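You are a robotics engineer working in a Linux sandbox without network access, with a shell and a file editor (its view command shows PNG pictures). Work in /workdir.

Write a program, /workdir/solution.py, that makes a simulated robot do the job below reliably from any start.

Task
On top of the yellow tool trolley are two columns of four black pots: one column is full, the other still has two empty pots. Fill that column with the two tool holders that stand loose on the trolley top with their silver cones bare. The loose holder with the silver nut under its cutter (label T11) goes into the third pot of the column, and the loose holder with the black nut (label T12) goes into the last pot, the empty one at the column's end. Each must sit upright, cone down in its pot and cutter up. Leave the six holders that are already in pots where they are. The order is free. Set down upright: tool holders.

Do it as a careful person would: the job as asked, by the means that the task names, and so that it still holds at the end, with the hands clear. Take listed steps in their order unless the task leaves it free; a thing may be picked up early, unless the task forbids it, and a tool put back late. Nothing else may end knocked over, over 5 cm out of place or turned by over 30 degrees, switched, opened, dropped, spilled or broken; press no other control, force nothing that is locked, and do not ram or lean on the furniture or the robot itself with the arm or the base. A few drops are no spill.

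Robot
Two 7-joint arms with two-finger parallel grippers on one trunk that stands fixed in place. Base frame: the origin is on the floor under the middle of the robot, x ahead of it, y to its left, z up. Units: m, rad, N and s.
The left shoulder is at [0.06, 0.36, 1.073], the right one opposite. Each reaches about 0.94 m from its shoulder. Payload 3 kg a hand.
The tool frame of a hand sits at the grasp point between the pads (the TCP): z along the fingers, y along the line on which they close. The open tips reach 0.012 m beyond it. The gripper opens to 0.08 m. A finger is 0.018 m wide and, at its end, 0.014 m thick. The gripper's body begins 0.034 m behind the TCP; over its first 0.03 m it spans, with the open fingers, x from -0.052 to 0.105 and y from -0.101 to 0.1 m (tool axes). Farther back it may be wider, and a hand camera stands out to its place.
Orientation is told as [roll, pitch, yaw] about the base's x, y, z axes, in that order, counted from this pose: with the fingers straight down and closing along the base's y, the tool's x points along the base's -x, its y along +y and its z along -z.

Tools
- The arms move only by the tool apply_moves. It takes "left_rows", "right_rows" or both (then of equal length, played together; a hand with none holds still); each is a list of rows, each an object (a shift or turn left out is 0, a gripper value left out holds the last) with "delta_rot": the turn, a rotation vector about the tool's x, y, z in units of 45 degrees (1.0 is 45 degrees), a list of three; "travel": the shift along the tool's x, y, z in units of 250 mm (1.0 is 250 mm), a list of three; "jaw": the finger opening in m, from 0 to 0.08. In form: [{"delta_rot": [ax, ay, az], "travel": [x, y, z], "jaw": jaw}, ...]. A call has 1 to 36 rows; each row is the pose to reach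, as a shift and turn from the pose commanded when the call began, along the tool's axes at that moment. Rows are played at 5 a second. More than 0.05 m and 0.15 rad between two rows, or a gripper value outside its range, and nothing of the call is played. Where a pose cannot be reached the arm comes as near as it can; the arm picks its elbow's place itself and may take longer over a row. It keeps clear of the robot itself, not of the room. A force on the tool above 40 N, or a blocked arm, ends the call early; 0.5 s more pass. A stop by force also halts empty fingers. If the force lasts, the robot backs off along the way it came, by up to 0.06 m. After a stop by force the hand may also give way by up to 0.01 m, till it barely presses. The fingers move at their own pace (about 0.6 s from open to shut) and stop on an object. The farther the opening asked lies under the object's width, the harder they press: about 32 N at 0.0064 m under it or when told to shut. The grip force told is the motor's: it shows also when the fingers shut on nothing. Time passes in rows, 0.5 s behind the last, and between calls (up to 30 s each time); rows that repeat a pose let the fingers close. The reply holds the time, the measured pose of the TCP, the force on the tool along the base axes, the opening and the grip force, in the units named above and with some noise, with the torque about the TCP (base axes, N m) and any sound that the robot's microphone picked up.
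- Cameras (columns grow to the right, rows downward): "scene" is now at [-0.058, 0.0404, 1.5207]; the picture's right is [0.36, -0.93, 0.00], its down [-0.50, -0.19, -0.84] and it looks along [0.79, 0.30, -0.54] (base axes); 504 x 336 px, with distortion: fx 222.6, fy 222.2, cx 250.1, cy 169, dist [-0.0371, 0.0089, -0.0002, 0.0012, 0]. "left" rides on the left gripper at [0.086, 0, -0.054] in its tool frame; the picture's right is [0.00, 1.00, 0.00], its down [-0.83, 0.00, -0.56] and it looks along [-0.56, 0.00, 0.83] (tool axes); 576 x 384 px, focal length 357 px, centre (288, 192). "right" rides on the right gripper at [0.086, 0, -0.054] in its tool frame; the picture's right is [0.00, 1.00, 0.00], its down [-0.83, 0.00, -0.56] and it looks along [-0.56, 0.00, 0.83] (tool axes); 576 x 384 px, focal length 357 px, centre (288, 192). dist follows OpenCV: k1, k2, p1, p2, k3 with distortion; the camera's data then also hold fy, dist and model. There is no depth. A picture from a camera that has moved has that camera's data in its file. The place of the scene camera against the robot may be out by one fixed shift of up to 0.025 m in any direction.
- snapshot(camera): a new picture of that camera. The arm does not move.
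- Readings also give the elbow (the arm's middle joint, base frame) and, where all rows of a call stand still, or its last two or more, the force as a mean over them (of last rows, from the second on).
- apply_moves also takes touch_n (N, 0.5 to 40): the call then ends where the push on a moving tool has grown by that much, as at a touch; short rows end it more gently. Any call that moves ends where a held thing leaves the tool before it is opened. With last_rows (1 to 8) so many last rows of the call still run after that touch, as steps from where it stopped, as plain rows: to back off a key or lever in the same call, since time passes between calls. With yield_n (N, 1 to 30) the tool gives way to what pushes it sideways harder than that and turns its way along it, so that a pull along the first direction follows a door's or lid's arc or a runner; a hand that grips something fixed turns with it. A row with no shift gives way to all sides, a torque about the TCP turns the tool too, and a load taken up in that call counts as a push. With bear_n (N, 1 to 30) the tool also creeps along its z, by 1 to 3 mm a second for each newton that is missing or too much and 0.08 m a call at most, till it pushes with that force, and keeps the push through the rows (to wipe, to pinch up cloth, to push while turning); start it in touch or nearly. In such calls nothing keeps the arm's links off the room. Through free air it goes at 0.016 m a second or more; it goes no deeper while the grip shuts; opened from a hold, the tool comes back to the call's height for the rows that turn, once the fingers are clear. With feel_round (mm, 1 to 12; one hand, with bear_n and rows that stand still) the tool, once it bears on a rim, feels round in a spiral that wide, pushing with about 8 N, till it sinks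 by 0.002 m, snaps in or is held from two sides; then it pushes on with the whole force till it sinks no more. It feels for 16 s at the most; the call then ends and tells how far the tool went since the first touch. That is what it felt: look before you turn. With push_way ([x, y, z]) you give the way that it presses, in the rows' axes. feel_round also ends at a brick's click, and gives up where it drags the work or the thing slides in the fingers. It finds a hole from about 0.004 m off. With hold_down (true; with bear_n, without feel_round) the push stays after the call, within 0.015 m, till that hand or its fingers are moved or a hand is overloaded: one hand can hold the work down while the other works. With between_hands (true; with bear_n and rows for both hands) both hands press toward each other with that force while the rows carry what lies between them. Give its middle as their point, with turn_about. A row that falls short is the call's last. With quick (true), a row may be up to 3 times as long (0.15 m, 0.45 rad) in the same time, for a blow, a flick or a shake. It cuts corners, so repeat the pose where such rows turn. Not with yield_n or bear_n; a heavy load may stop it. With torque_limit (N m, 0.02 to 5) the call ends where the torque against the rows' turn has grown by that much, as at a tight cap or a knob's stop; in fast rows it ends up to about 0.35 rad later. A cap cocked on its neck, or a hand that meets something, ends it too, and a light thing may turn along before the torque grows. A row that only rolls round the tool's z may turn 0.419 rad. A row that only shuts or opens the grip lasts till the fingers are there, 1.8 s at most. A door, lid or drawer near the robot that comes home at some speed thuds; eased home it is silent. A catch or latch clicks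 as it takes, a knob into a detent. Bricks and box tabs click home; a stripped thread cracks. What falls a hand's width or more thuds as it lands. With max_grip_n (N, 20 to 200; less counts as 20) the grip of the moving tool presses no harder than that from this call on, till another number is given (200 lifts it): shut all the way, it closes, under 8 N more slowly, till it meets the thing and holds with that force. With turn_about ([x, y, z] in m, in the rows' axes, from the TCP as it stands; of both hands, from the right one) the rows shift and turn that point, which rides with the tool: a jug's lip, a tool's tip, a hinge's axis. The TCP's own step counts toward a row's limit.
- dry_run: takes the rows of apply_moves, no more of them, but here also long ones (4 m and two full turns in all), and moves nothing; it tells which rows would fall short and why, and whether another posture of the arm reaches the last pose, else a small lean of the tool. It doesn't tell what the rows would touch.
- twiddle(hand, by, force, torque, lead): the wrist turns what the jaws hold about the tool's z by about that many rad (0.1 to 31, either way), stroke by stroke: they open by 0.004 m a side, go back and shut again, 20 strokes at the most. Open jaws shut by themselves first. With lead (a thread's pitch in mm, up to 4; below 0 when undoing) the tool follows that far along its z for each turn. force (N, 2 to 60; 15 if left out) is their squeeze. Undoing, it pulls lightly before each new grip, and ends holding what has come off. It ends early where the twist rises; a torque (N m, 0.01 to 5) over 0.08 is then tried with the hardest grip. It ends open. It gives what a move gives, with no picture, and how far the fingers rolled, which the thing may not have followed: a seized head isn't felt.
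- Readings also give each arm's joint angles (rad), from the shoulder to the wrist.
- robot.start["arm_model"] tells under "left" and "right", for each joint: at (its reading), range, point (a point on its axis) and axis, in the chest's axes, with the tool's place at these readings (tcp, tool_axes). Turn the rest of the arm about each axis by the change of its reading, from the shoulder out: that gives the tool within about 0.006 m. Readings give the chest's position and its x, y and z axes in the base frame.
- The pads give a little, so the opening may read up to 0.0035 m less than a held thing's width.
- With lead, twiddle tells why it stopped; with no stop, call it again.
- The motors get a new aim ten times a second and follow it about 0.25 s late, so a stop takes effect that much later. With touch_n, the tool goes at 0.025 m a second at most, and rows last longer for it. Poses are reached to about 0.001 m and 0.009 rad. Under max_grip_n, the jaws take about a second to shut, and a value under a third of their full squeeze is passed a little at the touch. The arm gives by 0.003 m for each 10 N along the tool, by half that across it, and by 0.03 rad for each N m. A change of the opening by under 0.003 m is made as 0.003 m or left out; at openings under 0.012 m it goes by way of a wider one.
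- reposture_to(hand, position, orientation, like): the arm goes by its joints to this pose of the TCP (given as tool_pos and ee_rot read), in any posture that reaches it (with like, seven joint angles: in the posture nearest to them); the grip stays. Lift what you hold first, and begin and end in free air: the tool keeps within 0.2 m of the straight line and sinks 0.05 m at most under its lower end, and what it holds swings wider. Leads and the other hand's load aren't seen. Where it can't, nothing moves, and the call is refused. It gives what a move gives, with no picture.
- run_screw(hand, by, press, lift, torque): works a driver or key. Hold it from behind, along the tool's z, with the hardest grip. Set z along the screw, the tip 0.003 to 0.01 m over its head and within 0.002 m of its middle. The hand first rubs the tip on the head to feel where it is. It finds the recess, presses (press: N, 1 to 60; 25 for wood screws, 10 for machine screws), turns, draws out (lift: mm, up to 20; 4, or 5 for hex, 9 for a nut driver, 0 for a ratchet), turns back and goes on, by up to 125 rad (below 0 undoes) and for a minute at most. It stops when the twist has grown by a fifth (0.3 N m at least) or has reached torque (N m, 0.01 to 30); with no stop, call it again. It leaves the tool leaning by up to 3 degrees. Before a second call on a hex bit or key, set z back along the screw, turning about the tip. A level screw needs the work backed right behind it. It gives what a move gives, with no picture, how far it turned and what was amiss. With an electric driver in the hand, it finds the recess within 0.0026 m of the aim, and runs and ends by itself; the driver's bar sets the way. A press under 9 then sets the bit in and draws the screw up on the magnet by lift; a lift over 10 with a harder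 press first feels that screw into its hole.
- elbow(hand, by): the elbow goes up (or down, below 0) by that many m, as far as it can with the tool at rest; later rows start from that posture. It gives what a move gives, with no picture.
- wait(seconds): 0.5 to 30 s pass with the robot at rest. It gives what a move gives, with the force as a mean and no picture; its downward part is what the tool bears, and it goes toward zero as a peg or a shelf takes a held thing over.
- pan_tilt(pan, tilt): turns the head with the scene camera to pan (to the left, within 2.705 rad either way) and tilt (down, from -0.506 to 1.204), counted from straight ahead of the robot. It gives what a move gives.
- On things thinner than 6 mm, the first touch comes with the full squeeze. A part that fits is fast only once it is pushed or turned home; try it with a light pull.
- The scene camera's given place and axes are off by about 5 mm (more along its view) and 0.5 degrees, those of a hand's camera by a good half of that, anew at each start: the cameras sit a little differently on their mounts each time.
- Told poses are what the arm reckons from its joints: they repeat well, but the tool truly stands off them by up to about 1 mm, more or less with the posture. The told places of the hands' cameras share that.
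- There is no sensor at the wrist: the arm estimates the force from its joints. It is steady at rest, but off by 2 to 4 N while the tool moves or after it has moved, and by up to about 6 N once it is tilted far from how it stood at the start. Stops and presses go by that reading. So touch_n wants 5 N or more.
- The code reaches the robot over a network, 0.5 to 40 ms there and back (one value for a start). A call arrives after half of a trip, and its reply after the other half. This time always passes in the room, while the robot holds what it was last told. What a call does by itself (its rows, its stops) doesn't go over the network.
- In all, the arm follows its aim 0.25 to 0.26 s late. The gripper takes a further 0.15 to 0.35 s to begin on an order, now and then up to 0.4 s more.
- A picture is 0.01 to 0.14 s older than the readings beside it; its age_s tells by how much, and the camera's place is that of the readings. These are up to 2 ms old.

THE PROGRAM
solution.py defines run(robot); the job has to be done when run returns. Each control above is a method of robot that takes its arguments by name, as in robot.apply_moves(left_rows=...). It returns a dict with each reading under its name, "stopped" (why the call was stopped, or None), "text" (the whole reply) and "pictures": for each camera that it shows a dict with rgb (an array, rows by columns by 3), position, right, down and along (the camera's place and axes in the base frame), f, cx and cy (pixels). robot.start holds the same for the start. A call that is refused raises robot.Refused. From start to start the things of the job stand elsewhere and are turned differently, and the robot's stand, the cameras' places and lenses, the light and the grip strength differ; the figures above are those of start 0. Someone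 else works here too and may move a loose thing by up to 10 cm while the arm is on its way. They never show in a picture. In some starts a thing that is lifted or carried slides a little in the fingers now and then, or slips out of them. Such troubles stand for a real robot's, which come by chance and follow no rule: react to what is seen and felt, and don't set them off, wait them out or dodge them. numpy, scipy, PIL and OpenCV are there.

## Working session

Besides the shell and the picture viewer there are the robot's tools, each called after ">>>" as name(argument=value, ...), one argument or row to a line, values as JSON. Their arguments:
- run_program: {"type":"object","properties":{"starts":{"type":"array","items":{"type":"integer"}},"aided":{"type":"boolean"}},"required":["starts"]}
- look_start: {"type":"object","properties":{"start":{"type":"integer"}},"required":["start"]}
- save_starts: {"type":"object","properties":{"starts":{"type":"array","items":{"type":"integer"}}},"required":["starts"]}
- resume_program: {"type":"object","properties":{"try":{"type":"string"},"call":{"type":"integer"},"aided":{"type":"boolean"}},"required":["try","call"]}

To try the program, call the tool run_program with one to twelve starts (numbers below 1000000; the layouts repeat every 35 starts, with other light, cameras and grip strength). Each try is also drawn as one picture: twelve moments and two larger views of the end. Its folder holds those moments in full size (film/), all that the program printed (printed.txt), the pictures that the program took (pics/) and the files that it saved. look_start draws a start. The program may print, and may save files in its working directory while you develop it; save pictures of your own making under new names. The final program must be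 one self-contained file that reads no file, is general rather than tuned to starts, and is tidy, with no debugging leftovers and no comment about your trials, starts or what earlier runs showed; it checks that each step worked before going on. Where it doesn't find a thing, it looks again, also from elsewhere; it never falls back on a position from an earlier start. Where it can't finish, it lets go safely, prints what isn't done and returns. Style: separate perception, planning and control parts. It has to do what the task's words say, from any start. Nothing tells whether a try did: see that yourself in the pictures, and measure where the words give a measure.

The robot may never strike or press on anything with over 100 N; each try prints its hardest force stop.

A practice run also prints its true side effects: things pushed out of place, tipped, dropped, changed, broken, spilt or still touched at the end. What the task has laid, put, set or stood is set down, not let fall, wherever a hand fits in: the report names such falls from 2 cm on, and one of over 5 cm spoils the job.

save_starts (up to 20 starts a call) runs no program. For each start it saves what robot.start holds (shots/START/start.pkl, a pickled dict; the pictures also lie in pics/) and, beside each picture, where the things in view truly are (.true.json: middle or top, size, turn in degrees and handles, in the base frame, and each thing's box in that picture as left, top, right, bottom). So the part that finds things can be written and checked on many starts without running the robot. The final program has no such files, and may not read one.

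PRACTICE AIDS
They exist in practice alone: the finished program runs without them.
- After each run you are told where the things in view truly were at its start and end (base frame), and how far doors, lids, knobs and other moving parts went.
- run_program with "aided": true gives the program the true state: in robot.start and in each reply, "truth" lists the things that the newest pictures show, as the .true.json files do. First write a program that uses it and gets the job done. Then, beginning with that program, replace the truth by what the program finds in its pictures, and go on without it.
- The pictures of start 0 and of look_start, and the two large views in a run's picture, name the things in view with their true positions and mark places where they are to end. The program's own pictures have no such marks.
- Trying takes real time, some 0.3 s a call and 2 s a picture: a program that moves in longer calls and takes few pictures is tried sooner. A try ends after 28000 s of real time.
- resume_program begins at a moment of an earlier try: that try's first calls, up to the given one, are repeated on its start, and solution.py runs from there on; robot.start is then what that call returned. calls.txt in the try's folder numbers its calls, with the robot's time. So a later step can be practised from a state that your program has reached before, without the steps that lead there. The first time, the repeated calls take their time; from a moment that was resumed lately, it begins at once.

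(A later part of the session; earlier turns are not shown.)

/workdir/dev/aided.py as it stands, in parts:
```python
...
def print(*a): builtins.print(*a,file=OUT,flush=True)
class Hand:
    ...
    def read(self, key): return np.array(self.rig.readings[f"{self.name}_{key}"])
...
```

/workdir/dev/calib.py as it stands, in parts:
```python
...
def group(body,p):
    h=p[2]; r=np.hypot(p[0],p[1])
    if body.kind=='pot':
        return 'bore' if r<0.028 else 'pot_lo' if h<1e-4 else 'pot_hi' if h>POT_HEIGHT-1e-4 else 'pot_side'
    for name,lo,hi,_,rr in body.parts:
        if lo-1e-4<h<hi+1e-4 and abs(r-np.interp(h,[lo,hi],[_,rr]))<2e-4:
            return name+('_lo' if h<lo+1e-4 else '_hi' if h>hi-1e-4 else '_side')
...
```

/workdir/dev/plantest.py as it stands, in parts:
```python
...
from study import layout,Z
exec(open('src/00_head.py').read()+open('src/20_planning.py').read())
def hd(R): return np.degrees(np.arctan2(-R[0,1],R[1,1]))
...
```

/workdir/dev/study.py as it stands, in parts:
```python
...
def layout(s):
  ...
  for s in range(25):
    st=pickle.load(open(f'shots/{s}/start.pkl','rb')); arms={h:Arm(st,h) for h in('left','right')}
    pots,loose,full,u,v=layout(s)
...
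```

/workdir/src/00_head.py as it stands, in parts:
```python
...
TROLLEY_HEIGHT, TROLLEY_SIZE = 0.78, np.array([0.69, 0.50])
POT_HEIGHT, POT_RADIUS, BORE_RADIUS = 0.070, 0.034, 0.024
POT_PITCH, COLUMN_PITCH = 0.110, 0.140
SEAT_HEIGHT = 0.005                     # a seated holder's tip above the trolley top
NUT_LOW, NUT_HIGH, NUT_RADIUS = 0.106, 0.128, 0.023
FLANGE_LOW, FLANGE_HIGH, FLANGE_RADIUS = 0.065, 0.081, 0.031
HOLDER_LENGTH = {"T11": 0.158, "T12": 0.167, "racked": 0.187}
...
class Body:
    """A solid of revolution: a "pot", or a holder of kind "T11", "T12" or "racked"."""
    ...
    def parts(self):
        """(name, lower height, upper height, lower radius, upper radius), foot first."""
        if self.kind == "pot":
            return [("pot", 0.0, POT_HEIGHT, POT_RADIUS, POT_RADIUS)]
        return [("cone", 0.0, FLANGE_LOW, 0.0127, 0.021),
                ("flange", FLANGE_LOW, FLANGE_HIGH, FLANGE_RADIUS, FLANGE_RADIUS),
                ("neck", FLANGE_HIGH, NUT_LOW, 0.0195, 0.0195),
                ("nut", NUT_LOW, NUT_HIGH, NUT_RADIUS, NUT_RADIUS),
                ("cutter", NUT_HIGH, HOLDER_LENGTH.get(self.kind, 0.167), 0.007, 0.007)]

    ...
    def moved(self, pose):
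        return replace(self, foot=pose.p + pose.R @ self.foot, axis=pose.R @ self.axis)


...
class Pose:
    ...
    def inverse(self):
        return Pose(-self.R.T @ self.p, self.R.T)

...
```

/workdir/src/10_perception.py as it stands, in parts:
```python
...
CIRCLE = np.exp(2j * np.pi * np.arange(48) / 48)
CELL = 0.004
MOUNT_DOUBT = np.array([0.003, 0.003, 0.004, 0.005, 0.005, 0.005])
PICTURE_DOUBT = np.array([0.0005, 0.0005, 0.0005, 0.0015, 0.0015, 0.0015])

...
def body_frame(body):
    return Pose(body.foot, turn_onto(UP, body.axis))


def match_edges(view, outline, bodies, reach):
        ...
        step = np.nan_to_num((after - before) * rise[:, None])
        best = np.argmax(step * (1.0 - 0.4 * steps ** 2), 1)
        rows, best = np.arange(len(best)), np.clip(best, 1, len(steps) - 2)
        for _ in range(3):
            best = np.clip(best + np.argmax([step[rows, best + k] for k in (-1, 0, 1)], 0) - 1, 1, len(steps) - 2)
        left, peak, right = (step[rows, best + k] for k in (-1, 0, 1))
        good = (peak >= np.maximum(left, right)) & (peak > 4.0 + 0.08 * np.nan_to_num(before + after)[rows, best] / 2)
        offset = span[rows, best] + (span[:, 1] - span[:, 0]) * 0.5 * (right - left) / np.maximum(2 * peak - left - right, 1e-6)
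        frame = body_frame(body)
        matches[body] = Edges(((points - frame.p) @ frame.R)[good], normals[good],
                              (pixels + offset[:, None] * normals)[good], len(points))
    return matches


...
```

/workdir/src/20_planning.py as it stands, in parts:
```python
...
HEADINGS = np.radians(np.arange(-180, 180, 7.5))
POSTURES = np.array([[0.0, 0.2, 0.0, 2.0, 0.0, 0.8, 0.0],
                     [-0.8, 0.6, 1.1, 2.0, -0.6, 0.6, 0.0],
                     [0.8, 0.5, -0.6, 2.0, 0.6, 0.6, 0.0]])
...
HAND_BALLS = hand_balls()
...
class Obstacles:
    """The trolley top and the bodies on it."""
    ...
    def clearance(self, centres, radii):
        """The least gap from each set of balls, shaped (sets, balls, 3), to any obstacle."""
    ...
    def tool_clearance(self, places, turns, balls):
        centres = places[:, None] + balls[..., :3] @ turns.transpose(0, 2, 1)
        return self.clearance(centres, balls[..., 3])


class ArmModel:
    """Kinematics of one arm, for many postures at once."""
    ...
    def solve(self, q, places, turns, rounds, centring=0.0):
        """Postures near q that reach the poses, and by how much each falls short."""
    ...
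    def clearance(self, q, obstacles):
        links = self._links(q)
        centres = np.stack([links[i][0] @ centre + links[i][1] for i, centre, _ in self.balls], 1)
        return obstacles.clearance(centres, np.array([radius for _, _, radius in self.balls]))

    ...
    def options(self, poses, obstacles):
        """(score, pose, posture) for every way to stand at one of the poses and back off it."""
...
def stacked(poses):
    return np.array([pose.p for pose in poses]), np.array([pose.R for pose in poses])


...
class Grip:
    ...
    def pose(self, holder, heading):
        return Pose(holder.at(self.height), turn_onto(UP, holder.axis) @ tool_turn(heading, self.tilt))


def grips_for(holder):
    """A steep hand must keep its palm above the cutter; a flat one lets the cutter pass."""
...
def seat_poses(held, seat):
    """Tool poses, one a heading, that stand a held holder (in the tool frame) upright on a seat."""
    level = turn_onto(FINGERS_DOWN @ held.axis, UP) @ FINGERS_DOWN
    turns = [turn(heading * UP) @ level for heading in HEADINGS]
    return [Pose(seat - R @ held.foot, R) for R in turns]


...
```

View /workdir/dev/m.png

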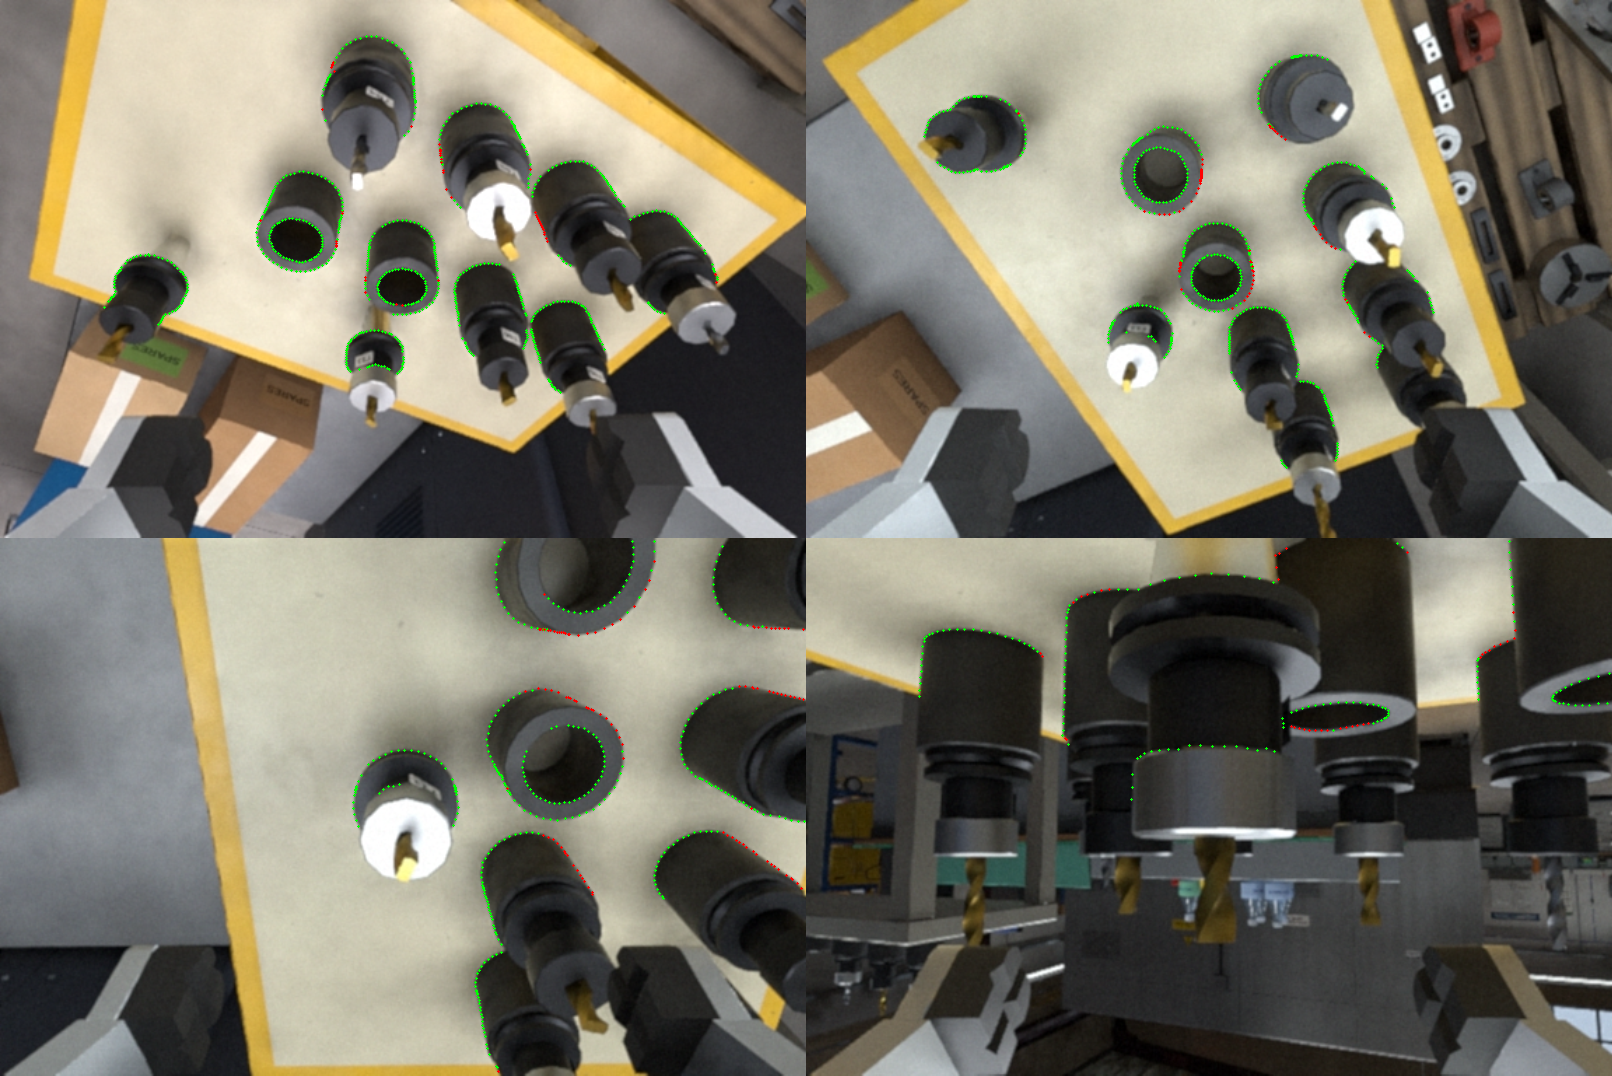

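```bash
cd /workdir; python3 - <<'E'
s=open('src/00_head.py').read()
s=s.replace("0.070, 0.034, 0.024","0.0698, 0.0353, 0.0243").replace("0.106, 0.128, 0.023","0.1066, 0.1275, 0.0234").replace("0.065, 0.081, 0.031","0.0653, 0.0808, 0.0312")
s=s.replace('("pot", 0.0, POT_HEIGHT','("pot", 0.0023, POT_HEIGHT').replace("0.0195, 0.0195","0.0197, 0.0197")
open('src/00_head.py','w').write(s)
s=open('src/10_perception.py').read()
s=s.replace("""        frame = body_frame(body)
        matches[body]""","""        offset += BLUR_SHIFT * rise
        frame = body_frame(body)
        matches[body]""").replace("CELL = 0.004\n","CELL = 0.004\nBLUR_SHIFT = 0.2            # pixels by which an edge creeps toward its dark side\n")
open('src/10_perception.py','w').write(s)
s=open('dev/calib.py').read()
s=s.replace("if h<1e-4 else 'pot_hi'","if h<body.parts[0][1]+1e-4 else 'pot_hi'")
open('dev/calib.py','w').write(s)
E
export OMP_NUM_THREADS=1; python3 dev/calib.py 99 | grep -v " 0 dr"; python3 dev/pt0.py | grep -o "err .* z [0-9.]*"; grep -A5 "^above" runs/006_start6/say.txt | tail -6 | sed -E 's/ q \[.*//; s/stopped in row.*got//' | cut -c1-200;  grep -B1 "^above" runs/006_start6/say.txt | tail -2 | sed -E 's/ q \[.*//'; for s in 0 2 4 8; do grep -B1 "^gap" runs/006_start$s/say.txt | grep -o "F \[.*w"; done
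```

```text
0 [[1.3, -1.2, 2.1, 0.26, -0.22, 0.1], [-4.2, -2.9, 0.2, 0.26, 0.22, 0.13]] [0.99, 1.0, 0.97, 0.93]
1 [[1.4, -0.1, 0.3, 0.41, 0.06, 0.06], [-3.0, 2.8, 4.1, 0.25, -0.23, 0.08]] [0.95, 0.98, 0.98, 0.98]
2 [[1.5, 1.9, -2.0, 0.22, 0.11, -0.11], [-0.3, 0.6, -3.7, -0.06, -0.05, 0.4]] [0.99, 0.99, 0.99, 0.98]
4 [[-0.8, 2.7, -0.9, 0.14, -0.28, 0.13], [-1.1, 1.0, -4.5, 0.04, -0.34, -0.2]] [0.96, 0.99, 0.97, 0.95]
6 [[1.9, -0.4, 4.6, 0.03, -0.02, 0.19], [-1.9, -0.2, 1.5, -0.07, -0.24, -0.23]] [0.97, 1.0, 0.97, 0.94]
8 [[1.5, -0.4, -1.1, 0.06, -0.13, -0.1], [-2.2, 2.8, 5.0, -0.48, -0.14, -0.24]] [0.97, 0.99, 1.0, 1.0]
13 [[0.2, -0.5, -4.1, 0.12, 0.23, 0.24], [-1.2, -0.5, -0.6, 0.19, 0.0, 0.66]] [0.96, 0.99, 0.99, 0.99]
16 [[1.8, -2.1, 2.1, 0.37, -0.11, -0.08], [-3.9, -1.9, -4.5, 0.14, 0.26, 0.17]] [0.99, 0.98, 1.0, 0.98]
bore 4272 dr 0.21+-0.02 dh -0.26+-0.18
pot_lo 6878 dr 0.47+-0.02 dh 0.27+-0.19
pot_hi 3580 dr 0.61+-0.02 dh -0.73+-0.19
pot_side 8690 dr 0.45+-0.02 dh -0.03+-3.00
cone_lo 79 dr -0.03+-0.29 dh -0.92+-1.20
cone_side 109 dr 0.38+-0.39 dh -0.04+-2.98
flange_lo 1970 dr 0.13+-0.03 dh -0.23+-0.18
flange_hi 2385 dr 0.27+-0.02 dh -0.20+-0.19
flange_side 539 dr 0.15+-0.03 dh -0.00+-3.00
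neck_side 8 dr 0.19+-0.19 dh 0.00+-3.00
nut_lo 746 dr -0.26+-0.05 dh -0.05+-0.19
nut_hi 647 dr 0.20+-0.04 dh -0.54+-0.21
nut_side 157 dr 0.18+-0.05 dh 0.00+-3.00
pixel bias toward bright -0.1608768039135693
err 1.2 z 0.7811
err 0.9 z 0.7809
err 1.4 z 0.7768
err 2.1 z 0.7767
err 1.5 z 0.7811
err 0.6 z 0.7793
err 1.8 z 0.7777
err 1.0 z 0.7802
above ([0.593, 0.242, 0.953], 0, -154.0) [0.5935 0.2418 0.9533]
83.9 move right [0.5926 0.2422 0.9203] [-0.1  0.4 26.3] [0.001 0.001 0.001]  F [1.4 0.  1.7] M [ 0.06  0.08 -0.13] w 0.0481 0.1
gap [-0.0001  0.0004  0.0183]
([0.592, 0.242, 0.868], 0, -153.0)
85.3 jaw right [0.5923 0.2421 0.9192]   None F [1.7 0.2 1.5] M [-0.03  0.17 -0.07] w 0.0798 0.3
86.7 move right [0.6197 0.195  0.9646] [ 0.5 -0.5  0.6] [ 0.001 -0.001 -0.002] None F [0.2 1.1 1.6] M [-0.08  0.03 -0.13] w 0.0798 0.1
80.2 move right [0.593  0.2417 0.9878] [ 0.3 -0.1  0.8] [-0.001 -0.006 -0.009] None F [ 2.6  2.2 -8.9] M [-0.05  0.28  0.15] w 0.047 28.0
above ([0.593, 0.242, 0.953], 0, -154.0) [0.5935 0.2418 0.9533]
F [-0.5  0.2 -6. ] M [-0.13 -0.05  0.26] w 0.0479 31.1 q [0.935, 1.286, -1.086, 1.148, 0.19, 1.33, 1.763]  ["stopped in row 19 (left hand): the force on the tool changed by as much as was asked; the commanded pose now lies on the row
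F [-2.3 -1.3 -4.7] M [-0.17 -0.27 -0.35] w 0.0479 31.8 q [-0.086, 1.323, 1.059, 1.381, -0.752, 0.297, -0.538]  ["stopped in row 19 (right hand): the force on the tool changed by as much as was asked; the commanded pose now lies on the row
F [  2.1   0.9 -10.3] M [0.11 0.23 0.13] w 0.0469 23.7 q [1.176, 1.183, -1.222, 1.574, 0.41, 1.422, 1.885]  ["stopped in row 19 (left hand): the force on the tool changed by as much as was asked; the commanded pose now lies on the row
F [ 0.7 -0.1 -9. ] M [0.13 0.21 0.18] w 0.0466 24.6 q [-0.117, 1.328, 1.189, 1.463, -0.384, 0.707, -1.257]  ["stopped in row 19 (right hand): the force on the tool changed by as much as was asked; the commanded pose now lies on the row
F [-0.1  0.3 -7.3] M [ 0.19 -0.23  0.06] w 0.0468 43.6 q [0.88, 0.799, -0.71, 1.71, -0.44, 0.499, 1.559]  ["stopped in row 19 (left hand): the force on the tool changed by as much as was asked; the commanded pose now lies on the row
F [-3.5 -0.3 -5.9] M [-0.09 -0.49 -0.04] w 0.0464 43.9 q [-0.103, 1.367, 1.143, 1.161, -0.305, 0.853, -1.34]  ["stopped in row 19 (right hand): the force on the tool changed by as much as was asked; the commanded pose now lies on the row
F [ 1.6 -0.8 -7.9] M [-0.11  0.3  -0.09] w 0.047 40.9 q [0.304, 1.278, 0.201, 0.689, 0.731, 0.695, -1.333]  ["stopped in row 19 (right hand): the force on the tool changed by as much as was asked; the commanded pose now lies on the row
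F [ 1.  -0.1 -4.8] M [-0.37  0.4   0.55] w 0.0466 41.1 q [1.309, 1.288, -1.127, 1.365, 0.241, 0.808, 1.398]  ["stopped in row 19 (left hand): the force on the tool changed by as much as was asked; the commanded pose now lies on the row
```

```bash
cd /workdir; cat > dev/tight.py <<'E'
import sys,pickle,time; sys.path.insert(0,'dev')
from study import layout,Z
exec(open('src/00_head.py').read()+open('src/20_planning.py').read())
np.set_printoptions(linewidth=200,suppress=True)
s=16
st=pickle.load(open(f'shots/{s}/start.pkl','rb')); arm=ArmModel(st,'left')
pots,loose,full,u,v=layout(s)
B=lambda k,p,dz=0:Body(k,np.array([*p,Z+dz]))
fixed=[B('pot',p) for p in pots+full]+[B('racked',p,.005) for p in full]
ob=Obstacles(Z,fixed+[B('T12',loose[1])]); H=B('T11',loose[0])
for g in grips_for(H):
    hs=np.radians(np.arange(-60,70,3.)); poses=[g.pose(H,h) for h in hs]; P,R=stacked(poses)
    hand=ob.tool_clearance(P,R,HAND_BALLS)
    rng=np.random.default_rng(0); K=30
    seeds=np.resize(POSTURES,(len(hs)*K,7))+rng.normal(0,.7,(len(hs)*K,7))*[1,0,1,0,1,0,0]; I=np.repeat(np.arange(len(hs)),K)
    q,e=arm.solve(seeds,P[I],R[I],60,.3); a=np.where(e<.001,arm.clearance(q,ob),-1)
    tot=np.minimum(a,hand[I]); k=tot.argmax()
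    op=arm.options([g.pose(H,h) for h in HEADINGS],ob)
    pl=arm.options(seat_poses(H.moved(poses[0].inverse()),np.array([*pots[0],Z+.005])),ob)
    print(round(np.degrees(g.tilt)),'best %.1f heading %.0f hand %.1f arm %.1f'%(tot[k]*1e3,np.degrees(hs[I[k]]),hand[I[k]]*1e3,a[k]*1e3),q[k].round(2),'| coarse',max([o[0] for o in op],default=-1)*1e3,'place',max([o[0] for o in pl],default=-1)*1e3)
E
OMP_NUM_THREADS=1 python3 dev/tight.py
```

```text
50 best 12.2 heading 30 hand 12.4 arm 12.2 [ 0.44  1.41 -0.5   0.52 -0.33  0.73  1.21] | coarse 6.637179735176281 place 9.74399639601894
57 best 12.7 heading 30 hand 12.7 arm 15.6 [ 0.47  1.33 -0.45  0.68 -0.64  0.64  1.44] | coarse 10.693785372006055 place -1.318146290785317
65 best 9.2 heading 33 hand 14.8 arm 9.2 [ 0.59  1.44 -0.81  0.68 -0.43  0.63  1.55] | coarse 2.54793582399322 place -1000.0
43 best 3.6 heading 24 hand 3.6 arm 10.5 [ 0.5   1.41 -0.7   0.57  0.15  0.71  0.88] | coarse -1000.0 place 20.77485052267202
35 best 7.7 heading -36 hand 7.7 arm 26.8 [ 0.15  1.32  0.12  0.56  0.23  0.72 -0.61] | coarse -1000.0 place 25.0
25 best -1000.0 heading -60 hand -9.2 arm -1000.0 [ 0.13  1.51  0.33  0.5   0.02  1.28 -0.94] | coarse -1000.0 place 25.0
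10 best -1000.0 heading -60 hand -16.5 arm -1000.0 [ 0.2   1.55  0.12  0.5   0.01  1.63 -0.85] | coarse -1000.0 place 25.0
```

```bash
cd /workdir && ls -la . src dev runs && cat src/00_head.py
```

```text
.:
total 64
drwxr-xr-x  8 agent agent  4096 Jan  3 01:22 .
drwxr-xr-x 22 root  root   4096 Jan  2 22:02 ..
drwxr-xr-x  2 agent agent  4096 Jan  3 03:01 dev
drwxr-xr-x  2 agent agent  4096 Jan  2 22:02 pics
drwxr-xr-x 13 agent agent  4096 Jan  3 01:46 runs
drwxr-xr-x 27 agent agent  4096 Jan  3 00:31 shots
-rw-r--r--  1 agent agent 26688 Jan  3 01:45 solution.py
drwxr-xr-x  2 agent agent  4096 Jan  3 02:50 src
drwxr-xr-x  3 agent agent  4096 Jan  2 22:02 start0

dev:
total 3744
drwxr-xr-x 2 agent agent    4096 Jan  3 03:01 .
drwxr-xr-x 8 agent agent    4096 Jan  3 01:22 ..
-rw-r--r-- 1 agent agent    7407 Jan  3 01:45 aided.py
-rw-r--r-- 1 agent agent    1843 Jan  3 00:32 base.py
-rw-r--r-- 1 agent agent    3974 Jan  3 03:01 calib.py
-rw-r--r-- 1 agent agent    2557 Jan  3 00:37 kin.py
-rw-r--r-- 1 agent agent     860 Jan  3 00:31 lay.py
-rw-r--r-- 1 agent agent     641 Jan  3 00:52 logm.py
-rw-r--r-- 1 agent agent 2241331 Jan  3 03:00 m.png
-rw-r--r-- 1 agent agent 1516829 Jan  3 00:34 m1.png
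-rw-r--r-- 1 agent agent     928 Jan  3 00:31 m2.py
-rw-r--r-- 1 agent agent     509 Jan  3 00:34 mont.py
-rw-r--r-- 1 agent agent    1017 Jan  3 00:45 plantest.py
-rw-r--r-- 1 agent agent    1511 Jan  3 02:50 pt0.py
-rw-r--r-- 1 agent agent    1777 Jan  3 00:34 rect.py
-rw-r--r-- 1 agent agent    3420 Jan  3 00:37 study.py
-rw-r--r-- 1 agent agent    1337 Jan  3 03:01 tight.py
-rw-r--r-- 1 agent agent    1209 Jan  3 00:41 troll.py

runs:
total 52
drwxr-xr-x 13 agent agent 4096 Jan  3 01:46 .
drwxr-xr-x  8 agent agent 4096 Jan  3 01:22 ..
drwxr-xr-x  4 agent agent 4096 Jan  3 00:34 003_start0
drwxr-xr-x  4 agent agent 4096 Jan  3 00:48 004_start0
drwxr-xr-x  4 agent agent 4096 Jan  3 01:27 005_start0
drwxr-xr-x  4 agent agent 4096 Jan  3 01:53 006_start0
drwxr-xr-x  4 agent agent 4096 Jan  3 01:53 006_start1
drwxr-xr-x  4 agent agent 4096 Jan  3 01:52 006_start13
drwxr-xr-x  4 agent agent 4096 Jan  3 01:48 006_start16
drwxr-xr-x  4 agent agent 4096 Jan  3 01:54 006_start2
drwxr-xr-x  4 agent agent 4096 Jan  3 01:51 006_start4
drwxr-xr-x  4 agent agent 4096 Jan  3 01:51 006_start6
drwxr-xr-x  4 agent agent 4096 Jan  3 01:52 006_start8

src:
total 48
drwxr-xr-x 2 agent agent  4096 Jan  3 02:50 .
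drwxr-xr-x 8 agent agent  4096 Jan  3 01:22 ..
-rw-r--r-- 1 agent agent  3759 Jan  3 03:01 00_head.py
-rw-r--r-- 1 agent agent 19405 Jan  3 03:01 10_perception.py
-rw-r--r-- 1 agent agent 15808 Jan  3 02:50 20_planning.py
"""Put the two loose tool holders into the two empty pots on the tool trolley.

Parts: shapes and geometry, perception, planning, control, and the job itself.
All places are in the robot's base frame, in metres and radians.
"""
from dataclasses import dataclass, field, replace

import cv2
import numpy as np
from scipy import ndimage
from scipy.spatial.transform import Rotation

# ======================================================================================
# Shapes and geometry
# ======================================================================================

HANDS = ("left", "right")
UP = np.array([0.0, 0.0, 1.0])
FINGERS_DOWN = np.diag([-1.0, 1.0, -1.0])

TROLLEY_HEIGHT, TROLLEY_SIZE = 0.78, np.array([0.69, 0.50])
POT_HEIGHT, POT_RADIUS, BORE_RADIUS = 0.0698, 0.0353, 0.0243
POT_PITCH, COLUMN_PITCH = 0.110, 0.140
SEAT_HEIGHT = 0.005                     # a seated holder's tip above the trolley top
NUT_LOW, NUT_HIGH, NUT_RADIUS = 0.1066, 0.1275, 0.0234
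FLANGE_LOW, FLANGE_HIGH, FLANGE_RADIUS = 0.0653, 0.0808, 0.0312
HOLDER_LENGTH = {"T11": 0.158, "T12": 0.167, "racked": 0.187}


@dataclass(eq=False)
class Body:
    """A solid of revolution: a "pot", or a holder of kind "T11", "T12" or "racked"."""
    kind: str
    foot: np.ndarray
    axis: np.ndarray = field(default_factory=UP.copy)
    seated: bool = False

    @property
    def parts(self):
        """(name, lower height, upper height, lower radius, upper radius), foot first."""
        if self.kind == "pot":
            return [("pot", 0.0023, POT_HEIGHT, POT_RADIUS, POT_RADIUS)]
        return [("cone", 0.0, FLANGE_LOW, 0.0127, 0.021),
                ("flange", FLANGE_LOW, FLANGE_HIGH, FLANGE_RADIUS, FLANGE_RADIUS),
                ("neck", FLANGE_HIGH, NUT_LOW, 0.0197, 0.0197),
                ("nut", NUT_LOW, NUT_HIGH, NUT_RADIUS, NUT_RADIUS),
                ("cutter", NUT_HIGH, HOLDER_LENGTH.get(self.kind, 0.167), 0.007, 0.007)]

    @property
    def lean(self):
        return float(np.arccos(np.clip(self.axis[2], -1.0, 1.0)))

    def at(self, height):
        return self.foot + height * self.axis

    def moved(self, pose):
        return replace(self, foot=pose.p + pose.R @ self.foot, axis=pose.R @ self.axis)


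@dataclass
class Pose:
    """A place and a turn; the columns of R are the frame's axes."""
    p: np.ndarray
    R: np.ndarray

    def inverse(self):
        return Pose(-self.R.T @ self.p, self.R.T)

    def shifted(self, by):
        return Pose(self.p + by, self.R)

    def backed(self, by):
        return self.shifted(-by * self.R[:, 2])

    def towards(self, other, share):
        return Pose(self.p + share * (other.p - self.p),
                    turn(share * turn_between(self.R, other.R)) @ self.R)


def unit(v):
    return v / np.maximum(np.linalg.norm(v, axis=-1, keepdims=True), 1e-12)


def turn(vector):
    return Rotation.from_rotvec(vector).as_matrix()


def turn_between(start, end):
    """The rotation vector, in the outer frame, that takes one turn to another."""
    return Rotation.from_matrix(end @ np.swapaxes(start, -1, -2)).as_rotvec()


def turn_onto(a, b):
    """The smallest turn that lays direction a on direction b."""
    normal = np.cross(a, b)
    return turn(unit(normal) * np.arctan2(np.linalg.norm(normal), a @ b))


def level_axes(heading):
    """Two horizontal unit vectors, as rows: along a heading and to its left."""
    return turn(heading * UP).T[:2]


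def tool_turn(heading, tilt):
    """Fingers tilted from straight down toward a heading, the camera beneath them."""
    return turn(heading * UP) @ turn([0.0, -tilt, 0.0]) @ FINGERS_DOWN


CAMERA_SLANT = 0.597
CAMERA_MOUNT = Pose(np.array([0.086, 0.0, -0.054]), turn([0.0, -CAMERA_SLANT, 0.0]) @ turn(np.pi / 2 * UP))
```

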